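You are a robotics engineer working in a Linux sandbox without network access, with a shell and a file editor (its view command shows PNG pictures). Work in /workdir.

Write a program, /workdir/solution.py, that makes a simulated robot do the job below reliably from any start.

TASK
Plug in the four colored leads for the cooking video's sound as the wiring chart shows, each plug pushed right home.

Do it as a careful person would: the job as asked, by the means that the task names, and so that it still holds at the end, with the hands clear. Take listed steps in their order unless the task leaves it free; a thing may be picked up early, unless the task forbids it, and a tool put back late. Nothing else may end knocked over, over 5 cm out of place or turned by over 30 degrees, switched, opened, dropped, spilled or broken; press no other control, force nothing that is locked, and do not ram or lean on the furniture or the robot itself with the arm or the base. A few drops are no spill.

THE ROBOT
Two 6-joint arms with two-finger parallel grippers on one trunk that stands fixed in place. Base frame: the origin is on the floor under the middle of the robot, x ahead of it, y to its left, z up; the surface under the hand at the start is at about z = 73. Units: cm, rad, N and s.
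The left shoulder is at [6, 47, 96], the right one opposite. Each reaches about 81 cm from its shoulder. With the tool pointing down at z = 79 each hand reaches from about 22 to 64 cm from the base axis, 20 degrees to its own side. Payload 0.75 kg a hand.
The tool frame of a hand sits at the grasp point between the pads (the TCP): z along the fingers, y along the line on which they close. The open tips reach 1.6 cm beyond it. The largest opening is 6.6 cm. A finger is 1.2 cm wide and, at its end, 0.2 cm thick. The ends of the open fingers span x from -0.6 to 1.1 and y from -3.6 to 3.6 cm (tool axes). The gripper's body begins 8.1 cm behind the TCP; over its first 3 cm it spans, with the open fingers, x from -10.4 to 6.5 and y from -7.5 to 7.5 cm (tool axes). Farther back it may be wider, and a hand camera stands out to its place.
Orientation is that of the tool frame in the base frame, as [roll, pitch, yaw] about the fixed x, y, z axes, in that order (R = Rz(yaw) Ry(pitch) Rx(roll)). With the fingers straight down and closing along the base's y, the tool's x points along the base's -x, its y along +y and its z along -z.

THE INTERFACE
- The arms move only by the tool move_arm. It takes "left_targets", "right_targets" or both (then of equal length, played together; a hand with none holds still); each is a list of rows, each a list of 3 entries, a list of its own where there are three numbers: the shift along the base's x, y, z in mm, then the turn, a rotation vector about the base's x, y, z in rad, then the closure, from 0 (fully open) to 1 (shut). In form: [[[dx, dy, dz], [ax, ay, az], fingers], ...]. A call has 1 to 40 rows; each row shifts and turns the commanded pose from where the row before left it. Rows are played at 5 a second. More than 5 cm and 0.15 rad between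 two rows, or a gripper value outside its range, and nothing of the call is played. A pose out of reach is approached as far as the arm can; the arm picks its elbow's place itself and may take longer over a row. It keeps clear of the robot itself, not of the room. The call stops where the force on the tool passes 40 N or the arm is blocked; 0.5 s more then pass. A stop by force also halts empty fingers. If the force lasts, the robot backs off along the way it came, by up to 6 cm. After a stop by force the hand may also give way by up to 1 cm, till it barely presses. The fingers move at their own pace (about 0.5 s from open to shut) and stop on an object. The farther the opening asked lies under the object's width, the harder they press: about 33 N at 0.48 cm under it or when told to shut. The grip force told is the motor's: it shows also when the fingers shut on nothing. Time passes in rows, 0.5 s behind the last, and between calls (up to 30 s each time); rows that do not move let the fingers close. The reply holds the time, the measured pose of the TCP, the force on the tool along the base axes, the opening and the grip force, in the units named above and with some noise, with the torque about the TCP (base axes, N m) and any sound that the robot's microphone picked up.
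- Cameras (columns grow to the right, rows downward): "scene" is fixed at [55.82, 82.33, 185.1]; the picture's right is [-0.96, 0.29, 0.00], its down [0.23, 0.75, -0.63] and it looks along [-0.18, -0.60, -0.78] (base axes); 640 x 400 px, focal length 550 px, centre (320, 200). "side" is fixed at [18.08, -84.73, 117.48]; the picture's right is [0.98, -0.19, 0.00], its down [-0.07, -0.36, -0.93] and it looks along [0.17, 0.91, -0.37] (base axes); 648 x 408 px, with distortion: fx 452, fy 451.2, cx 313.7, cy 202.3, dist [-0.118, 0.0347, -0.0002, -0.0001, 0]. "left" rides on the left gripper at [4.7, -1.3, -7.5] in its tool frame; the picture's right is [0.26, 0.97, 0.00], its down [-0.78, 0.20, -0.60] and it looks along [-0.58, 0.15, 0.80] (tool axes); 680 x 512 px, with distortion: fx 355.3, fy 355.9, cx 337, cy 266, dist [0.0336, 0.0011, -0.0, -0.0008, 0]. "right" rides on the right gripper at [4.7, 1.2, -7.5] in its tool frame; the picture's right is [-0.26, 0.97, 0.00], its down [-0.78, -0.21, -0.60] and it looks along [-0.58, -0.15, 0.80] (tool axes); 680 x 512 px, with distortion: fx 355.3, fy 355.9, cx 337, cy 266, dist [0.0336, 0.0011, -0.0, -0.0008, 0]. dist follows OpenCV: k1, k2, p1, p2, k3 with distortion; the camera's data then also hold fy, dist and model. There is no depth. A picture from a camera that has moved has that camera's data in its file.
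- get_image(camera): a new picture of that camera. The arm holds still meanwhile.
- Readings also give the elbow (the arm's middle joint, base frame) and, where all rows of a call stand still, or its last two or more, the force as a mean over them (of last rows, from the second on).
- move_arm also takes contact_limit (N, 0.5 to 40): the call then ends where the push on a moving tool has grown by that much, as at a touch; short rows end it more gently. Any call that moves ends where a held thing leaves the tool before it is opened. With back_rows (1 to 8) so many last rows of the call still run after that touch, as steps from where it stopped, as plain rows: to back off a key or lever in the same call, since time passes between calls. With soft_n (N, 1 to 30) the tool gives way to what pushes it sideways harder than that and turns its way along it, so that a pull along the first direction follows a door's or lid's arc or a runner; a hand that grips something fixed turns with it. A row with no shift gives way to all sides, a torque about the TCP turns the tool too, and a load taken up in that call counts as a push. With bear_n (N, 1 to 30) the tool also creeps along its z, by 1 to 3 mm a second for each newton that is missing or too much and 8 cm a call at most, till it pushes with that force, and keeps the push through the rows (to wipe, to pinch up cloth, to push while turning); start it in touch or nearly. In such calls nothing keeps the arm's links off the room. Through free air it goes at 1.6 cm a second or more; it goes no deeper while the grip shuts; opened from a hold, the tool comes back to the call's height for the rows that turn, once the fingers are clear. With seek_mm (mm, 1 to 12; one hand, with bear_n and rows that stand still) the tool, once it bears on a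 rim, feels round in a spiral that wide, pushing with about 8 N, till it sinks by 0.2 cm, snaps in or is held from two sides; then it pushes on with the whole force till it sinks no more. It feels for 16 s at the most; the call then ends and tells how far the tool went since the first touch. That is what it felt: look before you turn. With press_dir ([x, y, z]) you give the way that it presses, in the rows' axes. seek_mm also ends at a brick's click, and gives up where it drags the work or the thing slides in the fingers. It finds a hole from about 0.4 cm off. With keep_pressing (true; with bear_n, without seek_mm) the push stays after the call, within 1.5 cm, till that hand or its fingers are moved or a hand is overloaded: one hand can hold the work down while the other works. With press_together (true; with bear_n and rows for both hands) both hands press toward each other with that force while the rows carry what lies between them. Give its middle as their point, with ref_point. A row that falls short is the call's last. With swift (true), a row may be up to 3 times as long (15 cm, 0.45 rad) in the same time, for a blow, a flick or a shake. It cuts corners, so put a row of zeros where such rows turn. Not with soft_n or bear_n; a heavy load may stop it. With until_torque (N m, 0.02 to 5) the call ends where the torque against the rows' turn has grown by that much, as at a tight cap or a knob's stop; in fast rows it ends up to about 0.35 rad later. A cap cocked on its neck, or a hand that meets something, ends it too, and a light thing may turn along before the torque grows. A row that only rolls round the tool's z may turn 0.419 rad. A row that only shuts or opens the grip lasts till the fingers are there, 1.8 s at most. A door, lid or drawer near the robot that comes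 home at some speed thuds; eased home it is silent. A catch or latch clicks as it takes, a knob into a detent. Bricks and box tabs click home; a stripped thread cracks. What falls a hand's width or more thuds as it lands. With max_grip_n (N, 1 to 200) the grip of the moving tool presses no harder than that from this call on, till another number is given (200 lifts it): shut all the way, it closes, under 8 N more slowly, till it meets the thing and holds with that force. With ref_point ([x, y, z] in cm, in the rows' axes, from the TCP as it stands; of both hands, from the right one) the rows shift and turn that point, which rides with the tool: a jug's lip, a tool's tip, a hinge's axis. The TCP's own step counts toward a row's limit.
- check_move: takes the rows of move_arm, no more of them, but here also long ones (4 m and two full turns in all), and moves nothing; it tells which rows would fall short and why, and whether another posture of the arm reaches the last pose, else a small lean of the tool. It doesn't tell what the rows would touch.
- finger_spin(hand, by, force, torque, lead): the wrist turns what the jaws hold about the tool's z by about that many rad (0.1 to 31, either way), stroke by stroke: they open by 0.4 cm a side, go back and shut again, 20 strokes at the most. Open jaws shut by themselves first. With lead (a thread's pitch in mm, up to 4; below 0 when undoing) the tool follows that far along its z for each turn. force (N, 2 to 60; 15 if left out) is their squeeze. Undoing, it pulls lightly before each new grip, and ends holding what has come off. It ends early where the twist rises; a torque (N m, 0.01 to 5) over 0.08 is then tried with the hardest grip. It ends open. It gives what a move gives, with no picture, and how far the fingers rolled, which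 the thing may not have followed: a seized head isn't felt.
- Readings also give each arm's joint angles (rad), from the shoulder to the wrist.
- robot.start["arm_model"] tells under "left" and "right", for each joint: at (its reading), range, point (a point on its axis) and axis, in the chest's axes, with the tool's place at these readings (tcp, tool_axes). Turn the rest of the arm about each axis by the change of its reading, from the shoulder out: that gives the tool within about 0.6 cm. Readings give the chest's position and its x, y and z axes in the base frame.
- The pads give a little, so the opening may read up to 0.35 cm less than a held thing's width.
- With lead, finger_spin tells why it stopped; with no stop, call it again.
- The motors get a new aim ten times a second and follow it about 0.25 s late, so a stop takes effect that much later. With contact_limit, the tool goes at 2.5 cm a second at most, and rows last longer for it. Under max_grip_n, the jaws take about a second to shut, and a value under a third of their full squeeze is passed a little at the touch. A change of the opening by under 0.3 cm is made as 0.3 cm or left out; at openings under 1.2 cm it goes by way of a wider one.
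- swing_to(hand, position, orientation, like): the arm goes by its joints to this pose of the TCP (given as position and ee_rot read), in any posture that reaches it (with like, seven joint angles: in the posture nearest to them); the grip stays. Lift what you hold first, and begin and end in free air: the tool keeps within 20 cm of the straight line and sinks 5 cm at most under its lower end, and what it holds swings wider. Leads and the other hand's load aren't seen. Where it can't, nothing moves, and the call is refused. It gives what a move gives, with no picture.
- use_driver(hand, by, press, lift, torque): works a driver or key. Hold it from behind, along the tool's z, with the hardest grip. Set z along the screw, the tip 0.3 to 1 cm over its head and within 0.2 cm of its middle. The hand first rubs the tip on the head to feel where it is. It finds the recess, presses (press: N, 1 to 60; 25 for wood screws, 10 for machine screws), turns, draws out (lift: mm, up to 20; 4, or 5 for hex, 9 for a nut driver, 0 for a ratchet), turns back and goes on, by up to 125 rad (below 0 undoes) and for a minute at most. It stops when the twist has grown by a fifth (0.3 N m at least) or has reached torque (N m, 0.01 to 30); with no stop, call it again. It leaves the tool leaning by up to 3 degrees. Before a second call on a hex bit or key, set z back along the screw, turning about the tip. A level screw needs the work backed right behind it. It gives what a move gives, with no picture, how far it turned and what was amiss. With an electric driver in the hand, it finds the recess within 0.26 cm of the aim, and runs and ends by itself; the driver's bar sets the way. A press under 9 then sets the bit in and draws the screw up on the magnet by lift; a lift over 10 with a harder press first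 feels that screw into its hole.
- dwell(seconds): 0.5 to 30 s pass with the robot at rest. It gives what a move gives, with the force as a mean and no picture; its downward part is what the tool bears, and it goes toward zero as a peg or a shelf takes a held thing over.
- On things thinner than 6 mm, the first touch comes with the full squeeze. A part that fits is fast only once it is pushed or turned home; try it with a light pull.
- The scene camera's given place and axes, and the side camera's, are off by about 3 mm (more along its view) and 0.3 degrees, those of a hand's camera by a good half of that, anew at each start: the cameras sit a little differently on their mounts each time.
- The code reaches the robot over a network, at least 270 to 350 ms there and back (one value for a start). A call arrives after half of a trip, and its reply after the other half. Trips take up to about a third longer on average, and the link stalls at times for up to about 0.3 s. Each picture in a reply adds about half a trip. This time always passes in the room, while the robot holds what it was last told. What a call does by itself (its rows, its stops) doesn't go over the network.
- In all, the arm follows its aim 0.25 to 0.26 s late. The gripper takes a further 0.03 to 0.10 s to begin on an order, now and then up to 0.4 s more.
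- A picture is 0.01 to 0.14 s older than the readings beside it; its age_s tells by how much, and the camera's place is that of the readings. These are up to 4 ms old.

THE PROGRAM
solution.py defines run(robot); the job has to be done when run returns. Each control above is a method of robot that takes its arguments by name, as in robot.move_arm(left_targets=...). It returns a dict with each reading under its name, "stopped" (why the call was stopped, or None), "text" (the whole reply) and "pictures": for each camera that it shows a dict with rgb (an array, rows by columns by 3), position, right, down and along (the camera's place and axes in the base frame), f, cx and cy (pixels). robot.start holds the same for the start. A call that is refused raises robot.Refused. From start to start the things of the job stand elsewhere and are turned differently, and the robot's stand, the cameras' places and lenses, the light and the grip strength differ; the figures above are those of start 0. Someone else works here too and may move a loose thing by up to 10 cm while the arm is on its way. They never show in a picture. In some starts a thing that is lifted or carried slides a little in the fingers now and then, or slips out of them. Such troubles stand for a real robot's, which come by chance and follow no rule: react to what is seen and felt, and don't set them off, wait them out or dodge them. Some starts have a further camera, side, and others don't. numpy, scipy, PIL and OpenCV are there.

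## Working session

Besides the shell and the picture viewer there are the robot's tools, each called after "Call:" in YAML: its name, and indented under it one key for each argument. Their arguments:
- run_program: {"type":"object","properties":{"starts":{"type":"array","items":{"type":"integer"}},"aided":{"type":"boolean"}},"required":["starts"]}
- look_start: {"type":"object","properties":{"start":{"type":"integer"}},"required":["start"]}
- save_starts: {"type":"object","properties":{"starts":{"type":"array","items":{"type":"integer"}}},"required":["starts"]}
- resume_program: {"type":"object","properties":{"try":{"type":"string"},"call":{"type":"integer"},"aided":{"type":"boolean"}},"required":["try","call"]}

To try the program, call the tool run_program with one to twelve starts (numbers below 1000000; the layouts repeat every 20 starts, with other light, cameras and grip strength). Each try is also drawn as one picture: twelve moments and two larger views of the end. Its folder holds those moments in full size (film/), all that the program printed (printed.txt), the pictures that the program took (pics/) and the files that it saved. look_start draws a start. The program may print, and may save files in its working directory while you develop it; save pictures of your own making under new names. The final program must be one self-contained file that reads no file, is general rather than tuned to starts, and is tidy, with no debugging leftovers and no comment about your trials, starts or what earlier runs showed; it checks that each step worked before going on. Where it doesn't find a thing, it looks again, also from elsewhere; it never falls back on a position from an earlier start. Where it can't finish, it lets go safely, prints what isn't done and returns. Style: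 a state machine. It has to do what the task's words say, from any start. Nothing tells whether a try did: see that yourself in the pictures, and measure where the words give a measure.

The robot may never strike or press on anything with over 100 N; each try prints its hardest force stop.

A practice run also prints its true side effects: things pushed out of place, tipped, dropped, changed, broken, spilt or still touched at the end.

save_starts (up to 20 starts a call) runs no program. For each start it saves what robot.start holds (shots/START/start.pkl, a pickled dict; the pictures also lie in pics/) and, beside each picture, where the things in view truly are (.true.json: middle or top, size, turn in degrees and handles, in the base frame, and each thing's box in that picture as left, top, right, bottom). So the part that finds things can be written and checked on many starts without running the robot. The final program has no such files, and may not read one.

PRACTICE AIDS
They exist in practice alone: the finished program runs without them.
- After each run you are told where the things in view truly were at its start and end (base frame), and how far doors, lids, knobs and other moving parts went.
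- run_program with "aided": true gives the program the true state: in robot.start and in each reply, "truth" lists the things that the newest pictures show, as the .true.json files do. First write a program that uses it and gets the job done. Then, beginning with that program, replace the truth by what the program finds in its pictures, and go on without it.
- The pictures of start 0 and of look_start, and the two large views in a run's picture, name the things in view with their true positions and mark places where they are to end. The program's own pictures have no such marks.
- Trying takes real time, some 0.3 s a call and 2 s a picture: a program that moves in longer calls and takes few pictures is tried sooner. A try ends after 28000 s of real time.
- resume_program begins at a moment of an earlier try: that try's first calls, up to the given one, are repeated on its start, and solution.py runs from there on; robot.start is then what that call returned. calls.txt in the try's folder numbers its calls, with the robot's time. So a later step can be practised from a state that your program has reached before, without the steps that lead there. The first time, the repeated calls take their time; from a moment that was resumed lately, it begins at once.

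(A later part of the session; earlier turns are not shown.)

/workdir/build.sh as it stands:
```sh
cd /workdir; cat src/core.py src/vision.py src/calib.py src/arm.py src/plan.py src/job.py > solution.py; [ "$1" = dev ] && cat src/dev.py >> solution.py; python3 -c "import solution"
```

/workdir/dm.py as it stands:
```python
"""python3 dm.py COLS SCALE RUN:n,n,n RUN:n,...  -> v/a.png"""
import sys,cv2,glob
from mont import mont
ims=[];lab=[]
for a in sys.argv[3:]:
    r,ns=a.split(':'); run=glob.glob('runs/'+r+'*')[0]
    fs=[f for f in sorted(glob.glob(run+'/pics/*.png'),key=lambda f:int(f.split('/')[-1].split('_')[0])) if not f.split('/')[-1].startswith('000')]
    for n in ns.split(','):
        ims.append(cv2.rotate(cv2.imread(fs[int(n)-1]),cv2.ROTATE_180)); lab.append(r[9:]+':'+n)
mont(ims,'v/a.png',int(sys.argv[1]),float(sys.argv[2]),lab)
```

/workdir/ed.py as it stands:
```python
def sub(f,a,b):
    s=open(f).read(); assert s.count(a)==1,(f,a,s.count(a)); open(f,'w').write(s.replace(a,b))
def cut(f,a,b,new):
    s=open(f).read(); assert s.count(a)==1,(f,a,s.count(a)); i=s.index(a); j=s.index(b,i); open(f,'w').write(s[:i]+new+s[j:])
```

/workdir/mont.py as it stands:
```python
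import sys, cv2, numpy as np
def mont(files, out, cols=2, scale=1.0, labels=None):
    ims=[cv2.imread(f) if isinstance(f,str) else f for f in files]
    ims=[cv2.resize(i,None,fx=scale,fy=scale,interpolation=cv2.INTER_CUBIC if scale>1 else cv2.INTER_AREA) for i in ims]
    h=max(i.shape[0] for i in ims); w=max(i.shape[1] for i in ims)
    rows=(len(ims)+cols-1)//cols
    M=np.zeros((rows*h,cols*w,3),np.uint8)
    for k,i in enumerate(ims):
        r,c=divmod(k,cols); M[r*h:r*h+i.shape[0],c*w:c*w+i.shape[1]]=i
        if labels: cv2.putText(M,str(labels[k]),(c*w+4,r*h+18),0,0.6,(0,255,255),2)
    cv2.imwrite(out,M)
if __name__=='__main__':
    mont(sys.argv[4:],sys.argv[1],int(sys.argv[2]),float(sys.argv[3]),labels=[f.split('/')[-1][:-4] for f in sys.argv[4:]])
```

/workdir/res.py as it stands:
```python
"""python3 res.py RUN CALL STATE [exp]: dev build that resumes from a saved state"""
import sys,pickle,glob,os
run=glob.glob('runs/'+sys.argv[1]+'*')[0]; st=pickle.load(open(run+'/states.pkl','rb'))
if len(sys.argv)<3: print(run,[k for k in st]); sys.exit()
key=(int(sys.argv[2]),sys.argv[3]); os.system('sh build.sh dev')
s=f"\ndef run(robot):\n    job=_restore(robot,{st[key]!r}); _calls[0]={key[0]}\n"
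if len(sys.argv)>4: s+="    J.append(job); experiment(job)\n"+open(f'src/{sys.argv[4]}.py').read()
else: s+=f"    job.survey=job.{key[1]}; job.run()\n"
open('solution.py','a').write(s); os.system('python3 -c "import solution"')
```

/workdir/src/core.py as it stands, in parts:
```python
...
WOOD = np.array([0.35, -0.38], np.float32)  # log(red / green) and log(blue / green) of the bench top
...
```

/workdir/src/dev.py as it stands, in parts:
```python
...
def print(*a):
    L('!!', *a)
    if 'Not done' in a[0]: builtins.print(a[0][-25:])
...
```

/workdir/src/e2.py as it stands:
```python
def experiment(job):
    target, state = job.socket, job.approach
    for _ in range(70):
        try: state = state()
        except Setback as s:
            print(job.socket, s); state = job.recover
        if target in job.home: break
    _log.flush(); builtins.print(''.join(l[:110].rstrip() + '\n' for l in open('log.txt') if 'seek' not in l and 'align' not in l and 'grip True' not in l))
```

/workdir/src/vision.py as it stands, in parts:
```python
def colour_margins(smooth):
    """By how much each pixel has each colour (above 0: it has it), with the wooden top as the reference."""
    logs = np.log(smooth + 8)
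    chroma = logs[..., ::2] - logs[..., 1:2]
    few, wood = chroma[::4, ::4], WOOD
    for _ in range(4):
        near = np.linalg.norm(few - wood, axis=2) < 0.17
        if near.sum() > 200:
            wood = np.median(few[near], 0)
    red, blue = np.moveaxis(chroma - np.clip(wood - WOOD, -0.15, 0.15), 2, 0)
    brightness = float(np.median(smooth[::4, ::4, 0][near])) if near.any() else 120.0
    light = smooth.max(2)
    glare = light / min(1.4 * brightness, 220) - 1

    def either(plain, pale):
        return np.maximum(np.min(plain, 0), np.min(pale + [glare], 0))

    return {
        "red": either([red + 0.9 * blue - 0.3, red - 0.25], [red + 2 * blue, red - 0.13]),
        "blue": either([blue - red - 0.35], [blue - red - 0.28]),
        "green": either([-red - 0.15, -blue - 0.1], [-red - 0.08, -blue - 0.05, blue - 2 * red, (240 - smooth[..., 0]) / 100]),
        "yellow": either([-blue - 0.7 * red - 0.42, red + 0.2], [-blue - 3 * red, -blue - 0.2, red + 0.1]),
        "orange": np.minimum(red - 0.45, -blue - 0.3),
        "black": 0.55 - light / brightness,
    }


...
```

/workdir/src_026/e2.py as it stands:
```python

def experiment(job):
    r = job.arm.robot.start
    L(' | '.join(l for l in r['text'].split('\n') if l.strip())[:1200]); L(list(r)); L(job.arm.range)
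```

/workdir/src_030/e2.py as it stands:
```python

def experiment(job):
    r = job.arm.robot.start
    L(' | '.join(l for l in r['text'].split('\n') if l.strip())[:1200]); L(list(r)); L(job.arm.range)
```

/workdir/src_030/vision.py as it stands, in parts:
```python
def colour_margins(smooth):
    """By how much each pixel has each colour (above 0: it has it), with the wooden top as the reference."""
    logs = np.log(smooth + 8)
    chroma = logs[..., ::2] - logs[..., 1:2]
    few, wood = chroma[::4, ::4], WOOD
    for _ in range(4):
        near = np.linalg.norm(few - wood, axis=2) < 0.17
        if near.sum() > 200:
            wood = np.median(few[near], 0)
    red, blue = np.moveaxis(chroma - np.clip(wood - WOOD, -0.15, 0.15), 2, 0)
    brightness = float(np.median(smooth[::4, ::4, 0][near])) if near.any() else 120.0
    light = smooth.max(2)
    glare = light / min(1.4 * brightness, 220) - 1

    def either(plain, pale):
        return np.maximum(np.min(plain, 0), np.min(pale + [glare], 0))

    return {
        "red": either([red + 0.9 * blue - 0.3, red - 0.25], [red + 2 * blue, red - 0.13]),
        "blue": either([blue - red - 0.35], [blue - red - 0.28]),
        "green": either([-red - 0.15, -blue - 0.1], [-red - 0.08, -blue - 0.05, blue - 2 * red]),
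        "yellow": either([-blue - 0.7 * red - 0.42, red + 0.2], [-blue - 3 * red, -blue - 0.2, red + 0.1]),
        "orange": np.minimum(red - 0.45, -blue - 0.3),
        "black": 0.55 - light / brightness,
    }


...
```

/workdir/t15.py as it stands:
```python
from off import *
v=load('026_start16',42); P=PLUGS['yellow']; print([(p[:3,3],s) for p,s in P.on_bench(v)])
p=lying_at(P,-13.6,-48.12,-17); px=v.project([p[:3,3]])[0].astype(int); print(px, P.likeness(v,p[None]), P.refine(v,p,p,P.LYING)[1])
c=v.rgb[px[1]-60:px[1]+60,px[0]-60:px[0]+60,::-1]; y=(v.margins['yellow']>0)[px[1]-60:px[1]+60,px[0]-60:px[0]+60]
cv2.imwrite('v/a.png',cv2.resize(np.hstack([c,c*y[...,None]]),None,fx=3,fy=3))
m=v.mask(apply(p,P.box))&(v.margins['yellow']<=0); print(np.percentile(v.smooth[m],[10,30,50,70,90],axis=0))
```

View /workdir/v/a.png

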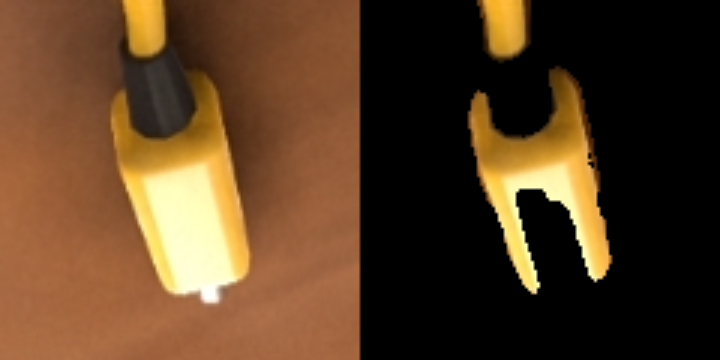

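```bash
cd /workdir && python3 - <<'EOF'
from ed import *
sub('src/vision.py','[-red - 0.08, -blue - 0.05, blue - 2 * red, (240 - smooth[..., 0]) / 100])','[-red - 0.08, -blue - 0.05, blue - 2 * red])')
sub('src/vision.py','''    red, blue = np.moveaxis(chroma - np.clip(wood - WOOD, -0.15, 0.15), 2, 0)
''','''    unclipped = np.clip((250 - smooth[..., 1:2]) / 20, 0, 1)
    red, blue = np.moveaxis(chroma - np.clip(wood - WOOD, -0.15, 0.15) * unclipped, 2, 0)
''')
EOF
python3 t15.py | head -2; cat t9.py | head -30; python3 t9.py new 026 030 2>&1 | tail -22; python3 res.py 030_start18 143 approach e2
```

```text
[(array([-11.25, -40.47,   0.77]), np.False_), (array([-13.59, -48.12,   0.77]), np.True_)]
[341 130] [0.58] 0.9155844155844156
import sys
from off import *
if sys.argv[1]=='old': exec(open('src_020/vision.py').read().replace('np.maximum(local[..., 2:], 0.5)','np.maximum(local[..., 2:], 0.5)')); import off; off.View=View
E=[];false=[];uns=0;t0=time.time()
for r in sys.argv[2:]:
    for run in sorted(glob.glob('runs/'+r+'*')):
        s=int(run.split('start')[1])%20; t=json.load(open(f'shots/{s}/pics/000_scene.true.json'))['things']
        for c in ('left','right','side'):
            try: t+=json.load(open(f'shots/{s}/pics/000_{c}.true.json'))['things']
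            except: pass
        o=np.array([52.8,9.0]) if max(x['centre'][0] for x in t if 'knob' in x['name'])>55 else np.array([47.8,-1.0])
        for n in range(1,13):
            v=load(run[5:],n)
            if not pickle.load(open(run+'/views.pkl','rb'))[n-1][5]: continue
            for c,P in PLUGS.items():
                T=[]
                for x in t:
                    if x['name']==c+' plug':
                        h=np.radians(x['yaw']+90); T.append((np.array(x['centre'][:2])-o-(P.pin-1)/2*np.array([np.cos(h),np.sin(h)]),x['yaw']+90))
                for p,sure in P.on_bench(v):
                    d,h=min(((np.linalg.norm(p[:2,3]-a),(heading(p)-b+180)%360-180) for a,b in T),default=(9,0))
                    if sure and d<1.5 and abs(h)<20: E.append((d,abs(h)))
                    elif sure or d>3: false.append((run[9:],n,c,p[:2,3].round(),round(h),bool(sure)))
                    else: uns+=1
print(len(E),np.percentile(E,[50,90,100],axis=0).ravel(),'unsure',uns,'time',time.time()-t0); print(false)
86 [0.13 0.4  0.19 1.17 0.26 2.74] unsure 71 time 49.45209765434265
[('start11', 1, 'red', array([-9.,  9.]), 0, True), ('start11', 1, 'red', array([-11.,  17.]), 0, True), ('start11', 2, 'red', array([-9.,  9.]), 0, False), ('start11', 2, 'red', array([-11.,  17.]), -1, True), ('start11', 3, 'red', array([-11.,  17.]), 0, False), ('start11', 3, 'red', array([-9.,  9.]), 2, True), ('start11', 3, 'blue', array([-10., -15.]), 0, False), ('start11', 4, 'red', array([-9.,  9.]), 0, True), ('start11', 4, 'blue', array([-10., -14.]), 0, True), ('start11', 4, 'blue', array([-10.,  -7.]), 2, True), ('start11', 4, 'green', array([ -7., -19.]), -2, True), ('start11', 5, 'red', array([-11.,  17.]), 0, True), ('start11', 5, 'red', array([-9.,  9.]), 1, True), ('start11',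 5, 'blue', array([-9., -6.]), -158, False), ('start11', 6, 'red', array([-9.,  9.]), 1, True), ('start11', 6, 'red', array([-11.,  17.]), 0, True), ('start11', 7, 'yellow', array([ -5., -51.]), -2, True), ('start11', 7, 'yellow', array([-10., -44.]), -2, True), ('start11', 8, 'green', array([-12., -26.]), 1, True), ('start11', 8, 'yellow', array([-10., -44.]), -1, True), ('start11', 8, 'yellow', array([ -6., -51.]), -2, True), ('start11', 8, 'yellow', array([-20., -59.]), -59, False), ('start11', 9, 'blue', array([-10.,  -6.]), 3, False), ('start11', 9, 'blue', array([-10., -14.]), 34, False), ('start11', 9, 'green', array([ -7., -19.]), -2, True), ('start11', 9, 'green', array([-12., -26.]), 0, True), ('start11', 9, 'yellow', array([-10., -44.]), -2, False), ('start11', 10, 'blue', array([-10., -14.]), 0, True), ('start11', 10, 'green', array([ -7., -19.]), -2, True), ('start11', 10, 'green', array([-12., -26.]), 0, True), ('start11', 11, 'blue', array([-10., -15.]), 176, False), ('start11', 11, 'green', array([ -7., -19.]), -2, True), ('start11', 11, 'green', array([-12., -26.]), -1, False), ('start11', 11, 'yellow', array([ -6., -51.]), -171, False), ('start11', 11, 'yellow', array([-10., -44.]), -179, False), ('start11', 12, 'yellow', array([-10., -44.]), 0, True), ('start11', 12, 'yellow', array([ -5., -51.]), -1, False), ('start12', 1, 'red', array([-12.,  27.]), 0, True), ('start12', 1, 'red', array([-13.,  19.]), 0, True), ('start12', 2, 'red', array([-13.,  27.]), 0, True), ('start12', 2, 'red', array([-13.,  19.]), 0, True), ('start12', 3, 'red', array([-12.,  27.]), 0, True), ('start12', 3, 'red', array([-13.,  19.]), 0, True), ('start12', 3, 'blue', array([-12.,  -4.]), -2, True), ('start12', 3, 'blue', array([-16.,   3.]), 0, True), ('start12', 4, 'blue', array([-12.,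  -4.]), 0, True), ('start12', 4, 'blue', array([-16.,   3.]), -1, False), ('start12', 5, 'red', array([-13.,  19.]), -2, False), ('start12', 6, 'red', array([-12.,  27.]), -1, True), ('start12', 6, 'red', array([-13.,  19.]), 0, False), ('start12', 7, 'yellow', array([-13., -41.]), 10, False), ('start12', 7, 'yellow', array([-11., -33.]), 94, False), ('start12', 8, 'green', array([-16., -26.]), -177, False), ('start12', 8, 'yellow', array([-12., -33.]), 0, True), ('start12', 8, 'yellow', array([-14., -41.]), 0, True), ('start12', 9, 'blue', array([-12.,  -4.]), -1, False), ('start12', 9, 'green', array([-13., -19.]), 0, True), ('start12', 9, 'green', array([-16., -26.]), 0, True), ('start12', 9, 'yellow', array([-14., -41.]), 0, True), ('start12', 9, 'yellow', array([-12., -33.]), 0, True), ('start12', 10, 'blue', array([-11.,  -3.]), 5, False), ('start12', 10, 'green', array([-16., -26.]), 0, False), ('start12', 10, 'green', array([-13., -19.]), 0, True), ('start12', 10, 'yellow', array([-12., -33.]), 1, False), ('start12', 11, 'yellow', array([-14., -41.]), 1, False), ('start12', 11, 'yellow', array([-12., -33.]), 0, True), ('start12', 12, 'yellow', array([-12., -33.]), 179, False), ('start12', 12, 'yellow', array([-14., -41.]), -180, False), ('start13', 2, 'red', array([-13.,  14.]), 0, True), ('start13', 2, 'red', array([-15.,  22.]), -1, True), ('start13', 2, 'blue', array([-10.,   2.]), -178, False), ('start13', 3, 'red', array([-13.,  15.]), 0, True), ('start13', 3, 'red', array([-15.,  22.]), 0, True), ('start13', 3, 'blue', array([-10.,   1.]), -1, True), ('start13', 3, 'blue', array([-9., -7.]), -1, False), ('start13', 4, 'blue', array([-10.,   1.]), -1, True), ('start13', 4, 'blue', array([-9., -7.]), -1, True), ('start13', 4, 'green', array([ -8., -21.]), 1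, False), ('start13', 5, 'red', array([-13.,  15.]), 0, True), ('start13', 5, 'blue', array([-10.,   1.]), 0, False), ('start13', 5, 'blue', array([-9., -7.]), -180, False), ('start13', 6, 'red', array([-13.,  14.]), -1, False), ('start13', 6, 'red', array([-15.,  22.]), 180, False), ('start13', 7, 'green', array([ -7., -29.]), 0, True), ('start13', 7, 'green', array([ -8., -21.]), 180, False), ('start13', 7, 'yellow', array([-10., -44.]), -1, True), ('start13', 7, 'yellow', array([ -9., -52.]), -1, True), ('start13', 8, 'green', array([ -8., -21.]), 1, False), ('start13', 8, 'green', array([ -7., -29.]), 1, False), ('start13', 8, 'yellow', array([ -9., -52.]), -1, True), ('start13', 8, 'yellow', array([-10., -44.]), -1, True), ('start13', 9, 'blue', array([-9., -7.]), -1, False), ('start13', 9, 'green', array([ -7., -29.]), 0, True), ('start13', 9, 'green', array([ -8., -21.]), 0, True), ('start13', 9, 'yellow', array([ -9., -52.]), -2, False), ('start13', 9, 'yellow', array([-10., -44.]), -1, False), ('start13', 10, 'blue', array([-9., -7.]), -1, True), ('start13', 10, 'green', array([ -8., -21.]), 0, True), ('start13', 10, 'green', array([ -7., -29.]), 0, False), ('start13', 11, 'green', array([ -7., -29.]), 0, True), ('start13', 11, 'green', array([ -8., -21.]), 0, True), ('start13', 11, 'yellow', array([-10., -44.]), 1, False), ('start13', 12, 'green', array([ -7., -29.]), 0, False), ('start13', 12, 'yellow', array([-10., -44.]), 0, True), ('start13', 12, 'yellow', array([ -9., -52.]), 0, True), ('start16', 1, 'red', array([-12.,  24.]), 1, True), ('start16', 1, 'red', array([-13.,  16.]), 0, True), ('start16', 1, 'blue', array([-10.,   1.]), -166, False), ('start16', 2, 'red', array([-13.,  16.]), 0, True), ('start16', 2, 'red', array([-12.,  24.]), 0, True), ('start16',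 2, 'blue', array([-11.,   1.]), -178, False), ('start16', 3, 'red', array([-13.,  16.]), 0, True), ('start16', 3, 'red', array([-12.,  24.]), 1, True), ('start16', 3, 'blue', array([-11.,   1.]), -1, True), ('start16', 3, 'blue', array([-10.,  -7.]), 0, False), ('start16', 3, 'green', array([-10., -16.]), -1, False), ('start16', 4, 'blue', array([-11.,   1.]), -1, True), ('start16', 4, 'blue', array([-10.,  -7.]), -1, True), ('start16', 4, 'green', array([-10., -16.]), -1, False), ('start16', 5, 'red', array([-13.,  16.]), -1, True), ('start16', 5, 'blue', array([-11.,   1.]), -180, False), ('start16', 5, 'blue', array([-9., -7.]), -166, False), ('start16', 6, 'red', array([-12.,  24.]), 0, True), ('start16', 6, 'red', array([-13.,  16.]), 0, False), ('start16', 7, 'yellow', array([-13., -48.]), 0, False), ('start16', 7, 'yellow', array([-11., -41.]), 0, True), ('start16', 8, 'green', array([-10., -24.]), 0, False), ('start16', 8, 'yellow', array([-11., -40.]), 0, True), ('start16', 8, 'yellow', array([-14., -48.]), 0, True), ('start16', 9, 'blue', array([-10.,  -7.]), 0, False), ('start16', 9, 'green', array([-10., -16.]), -1, False), ('start16', 9, 'green', array([-10., -24.]), 0, True), ('start16', 9, 'yellow', array([-14., -48.]), 0, True), ('start16', 9, 'yellow', array([-11., -41.]), 0, False), ('start16', 10, 'blue', array([-10.,  -7.]), 0, False), ('start16', 10, 'green', array([-10., -24.]), 0, True), ('start16', 10, 'green', array([-10., -16.]), -1, True), ('start16', 11, 'green', array([-10., -24.]), 0, False), ('start16', 11, 'green', array([ -9., -16.]), 4, False), ('start16', 11, 'yellow', array([-11., -41.]), 1, False), ('start16', 12, 'yellow', array([-14., -48.]), 0, True), ('start16', 12, 'yellow', array([-11., -40.]), 0, True), ('start19', 1, 'red', array([-15.,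  25.]), 1, True), ('start19', 1, 'red', array([-13.,  17.]), 0, True), ('start19', 1, 'blue', array([ -8., -11.]), -2, False), ('start19', 1, 'blue', array([-10.,  -3.]), -2, False), ('start19', 2, 'red', array([-13.,  17.]), -1, True), ('start19', 2, 'red', array([-15.,  25.]), -1, True), ('start19', 3, 'red', array([-15.,  25.]), 1, True), ('start19', 3, 'red', array([-13.,  17.]), 0, True), ('start19', 3, 'blue', array([-10.,  -3.]), -2, True), ('start19', 3, 'blue', array([ -8., -11.]), -1, False), ('start19', 4, 'blue', array([ -8., -11.]), -1, True), ('start19', 4, 'blue', array([-10.,  -3.]), -2, True), ('start19', 5, 'red', array([-13.,  17.]), -1, False), ('start19', 5, 'blue', array([-10.,  -3.]), -162, False), ('start19', 6, 'red', array([-13.,  17.]), -1, False), ('start19', 7, 'yellow', array([ -8., -43.]), 1, True), ('start19', 7, 'yellow', array([-11., -36.]), 0, False), ('start19', 8, 'green', array([-13., -26.]), 1, True), ('start19', 8, 'yellow', array([ -8., -43.]), 1, True), ('start19', 8, 'yellow', array([-12., -36.]), 0, False), ('start19', 9, 'blue', array([-10.,  -3.]), 0, False), ('start19', 9, 'green', array([-13., -26.]), 1, True), ('start19', 9, 'green', array([-15., -18.]), 0, True), ('start19', 9, 'yellow', array([-11., -36.]), 0, True), ('start19', 9, 'yellow', array([ -9., -43.]), 83, False), ('start19', 10, 'blue', array([ -8., -11.]), -1, True), ('start19', 10, 'blue', array([-10.,  -3.]), -1, False), ('start19', 10, 'green', array([-13., -26.]), 0, True), ('start19', 10, 'yellow', array([-11., -36.]), 0, False), ('start19', 11, 'green', array([-13., -26.]), -180, False), ('start19', 11, 'yellow', array([-11., -36.]), 2, True), ('start19', 11, 'yellow', array([ -8., -43.]), 2, True), ('start19', 12, 'yellow', array([ -8., -43.]), 1, True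), ('start19', 12, 'yellow', array([-11., -36.]), 0, False), ('start20', 1, 'red', array([-16.,  18.]), 128, False), ('start20', 1, 'blue', array([-10.,   1.]), -169, False), ('start20', 2, 'red', array([-17.,  18.]), -1, True), ('start20', 2, 'red', array([-17.,  10.]), -1, False), ('start20', 3, 'red', array([-17.,  18.]), 0, True), ('start20', 3, 'red', array([-17.,  10.]), 0, True), ('start20', 3, 'blue', array([-13.,  -9.]), 0, True), ('start20', 3, 'blue', array([-12.,   1.]), 2, True), ('start20', 4, 'blue', array([-12.,   1.]), 3, True), ('start20', 4, 'blue', array([-13.,  -8.]), 0, False), ('start20', 4, 'green', array([ -7., -20.]), 1, True), ('start20', 5, 'blue', array([-12.,   1.]), -177, False), ('start20', 7, 'green', array([ -7., -20.]), 2, True), ('start20', 7, 'green', array([-11., -27.]), 1, False), ('start20', 7, 'yellow', array([-14., -41.]), 0, False), ('start20', 7, 'yellow', array([-18., -48.]), -178, False), ('start20', 8, 'green', array([-11., -27.]), 0, True), ('start20', 8, 'green', array([ -7., -20.]), 2, False), ('start20', 8, 'yellow', array([-14., -42.]), -1, True), ('start20', 8, 'yellow', array([-19., -48.]), 0, True), ('start20', 9, 'blue', array([-13.,  -8.]), 1, True), ('start20', 9, 'green', array([ -7., -20.]), 2, True), ('start20', 9, 'green', array([-11., -27.]), 0, True), ('start20', 9, 'yellow', array([-19., -48.]), -1, False), ('start20', 9, 'yellow', array([-14., -42.]), -1, True), ('start20', 10, 'blue', array([-12.,  -8.]), 170, False), ('start20', 10, 'green', array([-11., -27.]), 0, True), ('start20', 10, 'green', array([ -7., -20.]), 1, True), ('start20', 11, 'green', array([-11., -27.]), 0, True), ('start20', 11, 'green', array([ -7., -20.]), 1, True), ('start20', 11, 'yellow', array([-14., -42.]), -10, False), ('start20',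 12, 'green', array([-11., -27.]), 179, False), ('start20', 12, 'yellow', array([-14., -42.]), 0, False), ('start21', 2, 'red', array([-14.,  11.]), -1, True), ('start21', 2, 'red', array([-14.,  19.]), -1, True), ('start21', 3, 'red', array([-14.,  20.]), 0, True), ('start21', 3, 'red', array([-14.,  12.]), 0, True), ('start21', 3, 'blue', array([-12., -12.]), -1, True), ('start21', 3, 'blue', array([-15.,  -5.]), -1, True), ('start21', 4, 'red', array([-13.,  11.]), 31, False), ('start21', 4, 'blue', array([-12., -12.]), 179, False), ('start21', 4, 'blue', array([-15.,  -4.]), -168, False), ('start21', 5, 'red', array([-14.,  12.]), -1, False), ('start21', 5, 'red', array([-14.,  20.]), 19, False), ('start21', 6, 'red', array([-14.,  19.]), 180, False), ('start21', 6, 'red', array([-12.,  12.]), -173, False), ('start21', 7, 'yellow', array([ -6., -39.]), -2, True), ('start21', 8, 'green', array([-13., -24.]), 6, True), ('start21', 8, 'yellow', array([-10., -32.]), 0, False), ('start21', 8, 'yellow', array([ -6., -39.]), -2, True), ('start21', 9, 'blue', array([-12., -12.]), -1, True), ('start21', 9, 'blue', array([-15.,  -4.]), -180, False), ('start21', 9, 'green', array([-13., -25.]), 6, True), ('start21', 9, 'green', array([-17., -17.]), 0, False), ('start21', 9, 'yellow', array([-10., -32.]), -1, True), ('start21', 10, 'blue', array([-12., -12.]), 0, False), ('start21', 10, 'green', array([-13., -25.]), 6, True), ('start21', 10, 'yellow', array([-10., -32.]), -2, True), ('start21', 10, 'yellow', array([ -6., -39.]), -1, True), ('start21', 11, 'green', array([-13., -25.]), -174, False), ('start21', 11, 'yellow', array([-10., -32.]), 0, True), ('start21', 11, 'yellow', array([ -6., -39.]), -2, True), ('start21', 12, 'yellow', array([ -6., -39.]), -2, True), ('start21',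 12, 'yellow', array([-10., -32.]), 0, False), ('start24', 1, 'red', array([-8., 19.]), 0, False), ('start24', 1, 'red', array([-11.,  26.]), -177, False), ('start24', 2, 'red', array([-8., 18.]), 0, False), ('start24', 2, 'red', array([-12.,  25.]), 0, True), ('start24', 3, 'red', array([-12.,  25.]), 1, True), ('start24', 3, 'blue', array([-10.,   1.]), -1, True), ('start24', 3, 'green', array([ -9., -18.]), -20, False), ('start24', 4, 'red', array([-8., 18.]), -165, False), ('start24', 4, 'blue', array([-8., -6.]), -1, True), ('start24', 4, 'blue', array([-10.,   1.]), 0, True), ('start24', 4, 'green', array([-10., -18.]), 8, False), ('start24', 5, 'red', array([-8., 19.]), 0, True), ('start24', 5, 'blue', array([-7., -6.]), -2, False), ('start24', 5, 'blue', array([-10.,   1.]), 1, True), ('start24', 6, 'red', array([-8., 18.]), 1, True), ('start24', 6, 'red', array([-12.,  25.]), 1, True), ('start24', 7, 'green', array([ -9., -26.]), 3, False), ('start24', 7, 'yellow', array([ -8., -38.]), 0, True), ('start24', 7, 'yellow', array([ -7., -30.]), 1, True), ('start24', 8, 'green', array([ -9., -26.]), 0, False), ('start24', 8, 'yellow', array([ -8., -38.]), 1, True), ('start24', 8, 'yellow', array([ -7., -30.]), 1, False), ('start24', 9, 'blue', array([-8., -6.]), 1, False), ('start24', 9, 'green', array([ -9., -26.]), -1, True), ('start24', 9, 'green', array([-10., -18.]), 9, True), ('start24', 9, 'yellow', array([ -7., -30.]), 0, True), ('start24', 10, 'blue', array([-8., -6.]), 0, True), ('start24', 10, 'green', array([ -9., -26.]), -4, True), ('start24', 10, 'green', array([-10., -18.]), 8, True), ('start24', 10, 'yellow', array([ -7., -30.]), 0, True), ('start24', 10, 'yellow', array([ -8., -38.]), -5, False), ('start24', 11, 'green', array([ -9., -26.]), -5, True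), ('start24', 11, 'green', array([-10., -18.]), -172, False), ('start24', 11, 'yellow', array([ -8., -38.]), 0, True), ('start24', 11, 'yellow', array([ -7., -30.]), 0, True), ('start24', 12, 'green', array([ -9., -26.]), 179, False), ('start24', 12, 'yellow', array([ -7., -30.]), 0, False), ('start24', 12, 'yellow', array([ -8., -38.]), 0, True)]
```

```bash
cd /workdir && python3 - <<'EOF'
from ed import *
sub('t9.py',"o=np.array([52.8,9.0]) if max(x['centre'][0] for x in t if 'knob' in x['name'])>55 else np.array([47.8,-1.0])","k=[x for x in t if x['name']=='first mixer knob'][0]['centre']; o=np.array([k[0]-4.25,k[1]+1.2])")
sub('t9.py','print(false)','print(str(false)[:600])')
EOF
```

```text
(no output)
```

Call:
resume_program:
  try: "030_start18"
  call: 143

```text
start 18: the program ran to its end; ended at 583 s after 143 calls; force stops 0; side effects: none; picture: runs/031_start18/film.png
truly, at the start (base frame, cm): red lead middle [31.6, 27.5, 73.3]; red plug middle [40.3, 36.8, 73.7], turned -61.0 degrees; red plug middle [44.1, 29.8, 73.7], turned -61.0 degrees; blue lead middle [33.2, 3.0, 73.3]; blue plug middle [45.7, 5.9, 73.7], turned -92.0 degrees; blue plug middle [45.1, -2.2, 73.7], turned -96.0 degrees; green lead middle [31.4, -11.1, 73.3]; green plug middle [42.6, -6.4, 73.7], turned -83.0 degrees; green plug middle [43.1, -14.5, 73.6], turned -89.0 degrees; yellow lead middle [32.4, -40.4, 73.3]; yellow plug middle [39.2, -30.7, 73.6], turned -55.0 degrees; yellow plug middle [43.7, -37.3, 73.6], turned -55.0 degrees; first mixer knob middle [57.0, 7.8, 81.4], turned to 0.0 degrees (shut 0.0, open 270.0); second mixer knob middle [57.0, 3.9, 81.4], turned to 0.0 degrees (shut 0.0, open 270.0); mixer line knob middle [57.1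, -4.1, 81.4], turned to 0.0 degrees (shut 0.0, open 270.0); mixer phones knob middle [57.1, -0.1, 81.4], turned to 0.0 degrees (shut 0.0, open 270.0)
truly, at the end (base frame, cm): red lead middle [40.6, 19.2, 75.0]; red plug middle [52.3, 30.0, 77.6], turned -90.0 degrees; red plug middle [52.3, 9.0, 77.6], turned -90.0 degrees; blue lead middle [40.3, 12.3, 74.9]; blue plug middle [52.3, 19.0, 77.6], turned -90.0 degrees; blue plug middle [52.3, 4.0, 77.6], turned -90.0 degrees; green lead middle [40.7, -12.2, 74.8]; green plug middle [51.5, -6.0, 77.6], turned -90.0 degrees; green plug middle [51.5, -20.3, 77.6], turned -90.0 degrees; yellow lead middle [35.6, -38.0, 74.4]; yellow plug middle [39.2, -30.7, 73.6], turned -55.0 degrees; yellow plug middle [51.3, -34.7, 77.6], turned -90.0 degrees; second mixer knob middle [57.0, 3.9, 81.4], turned to 0.0 degrees (shut 0.0, open 270.0); first mixer knob middle [57.0, 7.8, 81.4], turned to 0.0 degrees (shut 0.0, open 270.0); mixer phones knob middle [57.1, -0.1, 81.4], turned to 0.0 degrees (shut 0.0, open 270.0); mixer line knob middle [57.1, -4.1, 81.4], turned to 0.0 degrees (shut 0.0, open 270.0)
truly, parts that move: first mixer knob turns from 0 (shut) to 270 (open) degrees: 0 at the start, 0 to 0 on the way, 0 at the end; second mixer knob turns from 0 (shut) to 270 (open) degrees: 0 at the start, 0 to 0 on the way, 0 at the end; mixer line knob turns from 0 (shut) to 270 (open) degrees: 0 at the start, 0 to 0 on the way, 0 at the end; mixer phones knob turns from 0 (shut) to 270 (open) degrees: 0 at the start, 0 to 0 on the way, 0 at the end
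[0 c143 t0] mixer MIC 2 left tilt 35 at [ -8.7 -11.1   0.8] -6
[2 c147 t307]    way in [(2, -1.5), (2, -3)] True
[3 c160 t326]    grip False [-0.05 -0.06  1.24] pitch 0.0 share 0.40 ring False gap 1.38 tip [-9.6  -7.46 -1.7
[3 c160 t326] !! mixer MIC 2 the plug is not seen between the fingers
[4 c166 t335] mixer MIC 1 left tilt 29 at [-9.4 20.3  0.7] 29
[8 c193 t397]    push 12:1.00(15,-3,0) 15:0.97(18,-2,-1) 18:0.94(23,-3,0) 21:0.89(27,-4,1) 24:0.42(22,-2,3) 24
[9 c197 t402]    short mixer MIC 1 -0.05 share 0.90
[9 c197 t402] red microphone OUT left tilt 41 at [-13.2  27.3   0.7] 28
[14 c224 t457]    push 12:0.59(12,0,-3) 12:0.23(11,-1,-1) 12:-0.12(12,0,-3)* 12:-0.15(20,0,-11)* to [3.12 0.17
[15 c228 t462]    short red microphone OUT 0.1 share 0.78
[15 c229 t470] mixer MIC 2 right tilt 22 at [-11.9 -11.8   0.9] 126 ('->', array([-13.  ,  -5.83]), np.float64
[16 c231 t476] !! mixer MIC 2 the plug does not lie as it did
[17 c237 t493] mixer MIC 2 left tilt 22 at [-13.3 -10.5   0.2] -50 ('->', array([-13.,  -5.]), np.float64(0.0)
[19 c241 t499]    way in [(3, 1.5), (3, 3)] True
[20 c257 t524] mixer MIC 2 left tilt 22 at [-13.   -5.2   0.9] -29
[24 c282 t577]    push 12:0.32(12,-1,3) 15:0.20(18,-4,1) 18:-0.11(20,-1,2)* 18:-0.13(25,-6,0)* to [ 3.11 -0.08
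[25 c286 t582]    short mixer MIC 2 -0.04 share 0.90
```

```bash
cd /workdir && ls runs/031_start18/pics | head -8; python3 dm.py 4 0.47 031_start18:2,3,4,16,17,19,20,22
```

```text
175_left.json
175_left.png
177_left.json
177_left.png
179_left.json
179_left.png
193_left.json
193_left.png
```

View /workdir/v/a.png

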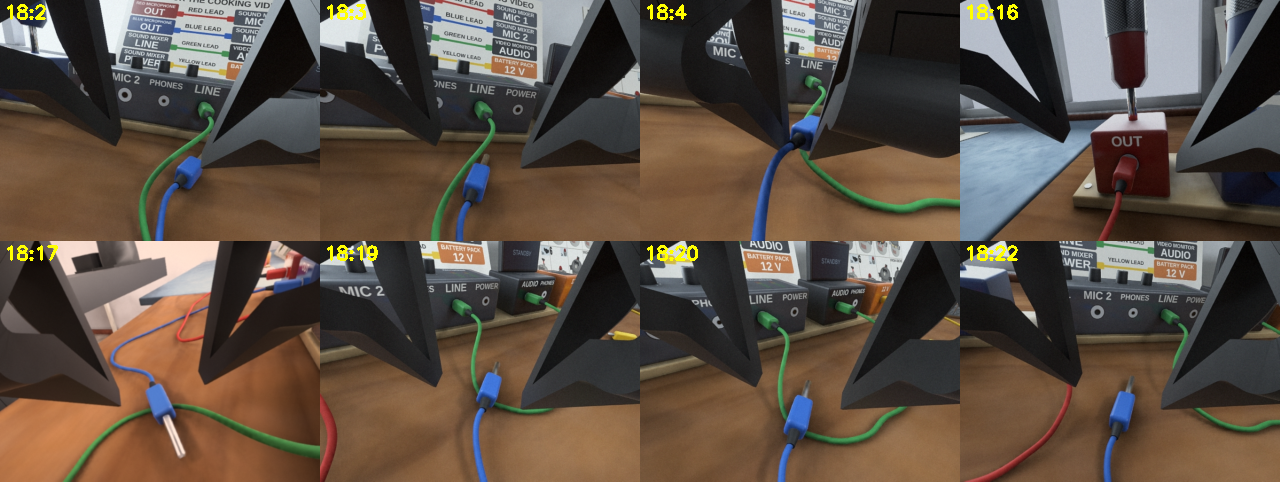

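```bash
cd /workdir && python3 - <<'EOF'
import cv2,glob,numpy as np
a=cv2.imread('runs/031_start18/pics/193_left.png'); 
fs=sorted(glob.glob('runs/030_start18/pics/*.png'),key=lambda f:int(f.split('/')[-1].split('_')[0])); fs=[f for f in fs if '/000' not in f]
b=cv2.imread(fs[34])
cv2.imwrite('v/a.png',np.hstack([cv2.resize(cv2.rotate(x,cv2.ROTATE_180)[170:400,230:480],None,fx=2.2,fy=2.2) for x in (a,b)]))
EOF
```

```text
(no output)
```

View /workdir/v/a.png

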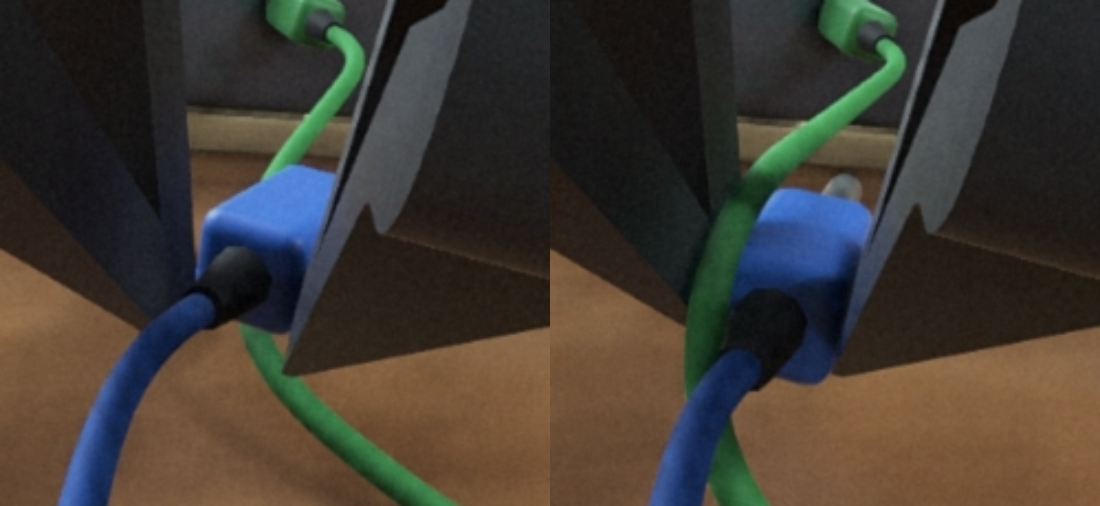

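```bash
cd /workdir && sed -i 's/range(70)/range(24)/; s/l\[:110\]/l[:100]/' src/e2.py && python3 res.py 030_start24 242 approach e2
```

```text
(no output)
```

```bash
cd /workdir && ls && wc -l src/*.py && cat build.sh && cat res.py && cat lg.sh
```

```text
a1.py
a2.py
a3.py
a4.py
a5.py
a6.py
a7.py
a8.py
ba.py
build.sh
colstat.py
dm.py
dv.py
ed.py
f1.py
f2.py
g2.py
g3.py
g4.py
g5.py
geo.py
h1.py
kin.py
lg.sh
log.txt
mont.py
off.py
ov.py
pics
plugs0.pkl
res.py
ringdet.py
rings0.pkl
runs
rv.py
sfm.py
shots
solution.py
src
src_020
src_026
src_030
start0
t1.py
t10.py
t11.py
t12.py
t13.py
t14.py
t15.py
t2.py
t3.py
t4.py
t5.py
t6.py
t7.py
t8.py
t9.py
true0.pkl
v
  241 src/arm.py
  140 src/calib.py
   94 src/core.py
  110 src/dev.py
    2 src/e1.py
    8 src/e2.py
   22 src/exp.py
  487 src/job.py
  105 src/plan.py
  268 src/vision.py
 1477 total
cd /workdir; cat src/core.py src/vision.py src/calib.py src/arm.py src/plan.py src/job.py > solution.py; [ "$1" = dev ] && cat src/dev.py >> solution.py; python3 -c "import solution"
"""python3 res.py RUN CALL STATE [exp]: dev build that resumes from a saved state"""
import sys,pickle,glob,os
run=glob.glob('runs/'+sys.argv[1]+'*')[0]; st=pickle.load(open(run+'/states.pkl','rb'))
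if len(sys.argv)<3: print(run,[k for k in st]); sys.exit()
key=(int(sys.argv[2]),sys.argv[3]); os.system('sh build.sh dev')
s=f"\ndef run(robot):\n    job=_restore(robot,{st[key]!r}); _calls[0]={key[0]}\n"
if len(sys.argv)>4: s+="    J.append(job); experiment(job)\n"+open(f'src/{sys.argv[4]}.py').read()
else: s+=f"    job.survey=job.{key[1]}; job.run()\n"
open('solution.py','a').write(s); os.system('python3 -c "import solution"')
# short log of runs: only what is unusual
for r in "$@"; do for d in runs/$r*; do echo "== $d"; python3 - $d/log.txt <<'PY'
import sys,re
head=None
for l in open(sys.argv[1]):
    l=l.rstrip()
    if ' tilt ' in l and ' at ' in l:
        if '->' in l: print(l[:130]); head=None
        else: head=l
        continue
    if 'align roll' in l or 'seek from' in l or 'changed by as much' in l: continue
    if 'grip True' in l:
        if abs(float(re.search(r'pitch (\S+)',l)[1]))<9 and float(re.search(r'share (\S+)',l)[1])>0.65: continue
    if re.search(r'short .* -?0\.(0\d?|1[0-2]?) share 0\.[6-9]',l): continue
    if ' push ' in l and '*' in l and l.count(':')<9: continue
    if head: print(head[:130]); head=None
    print(l[:200])
PY
done; done
```

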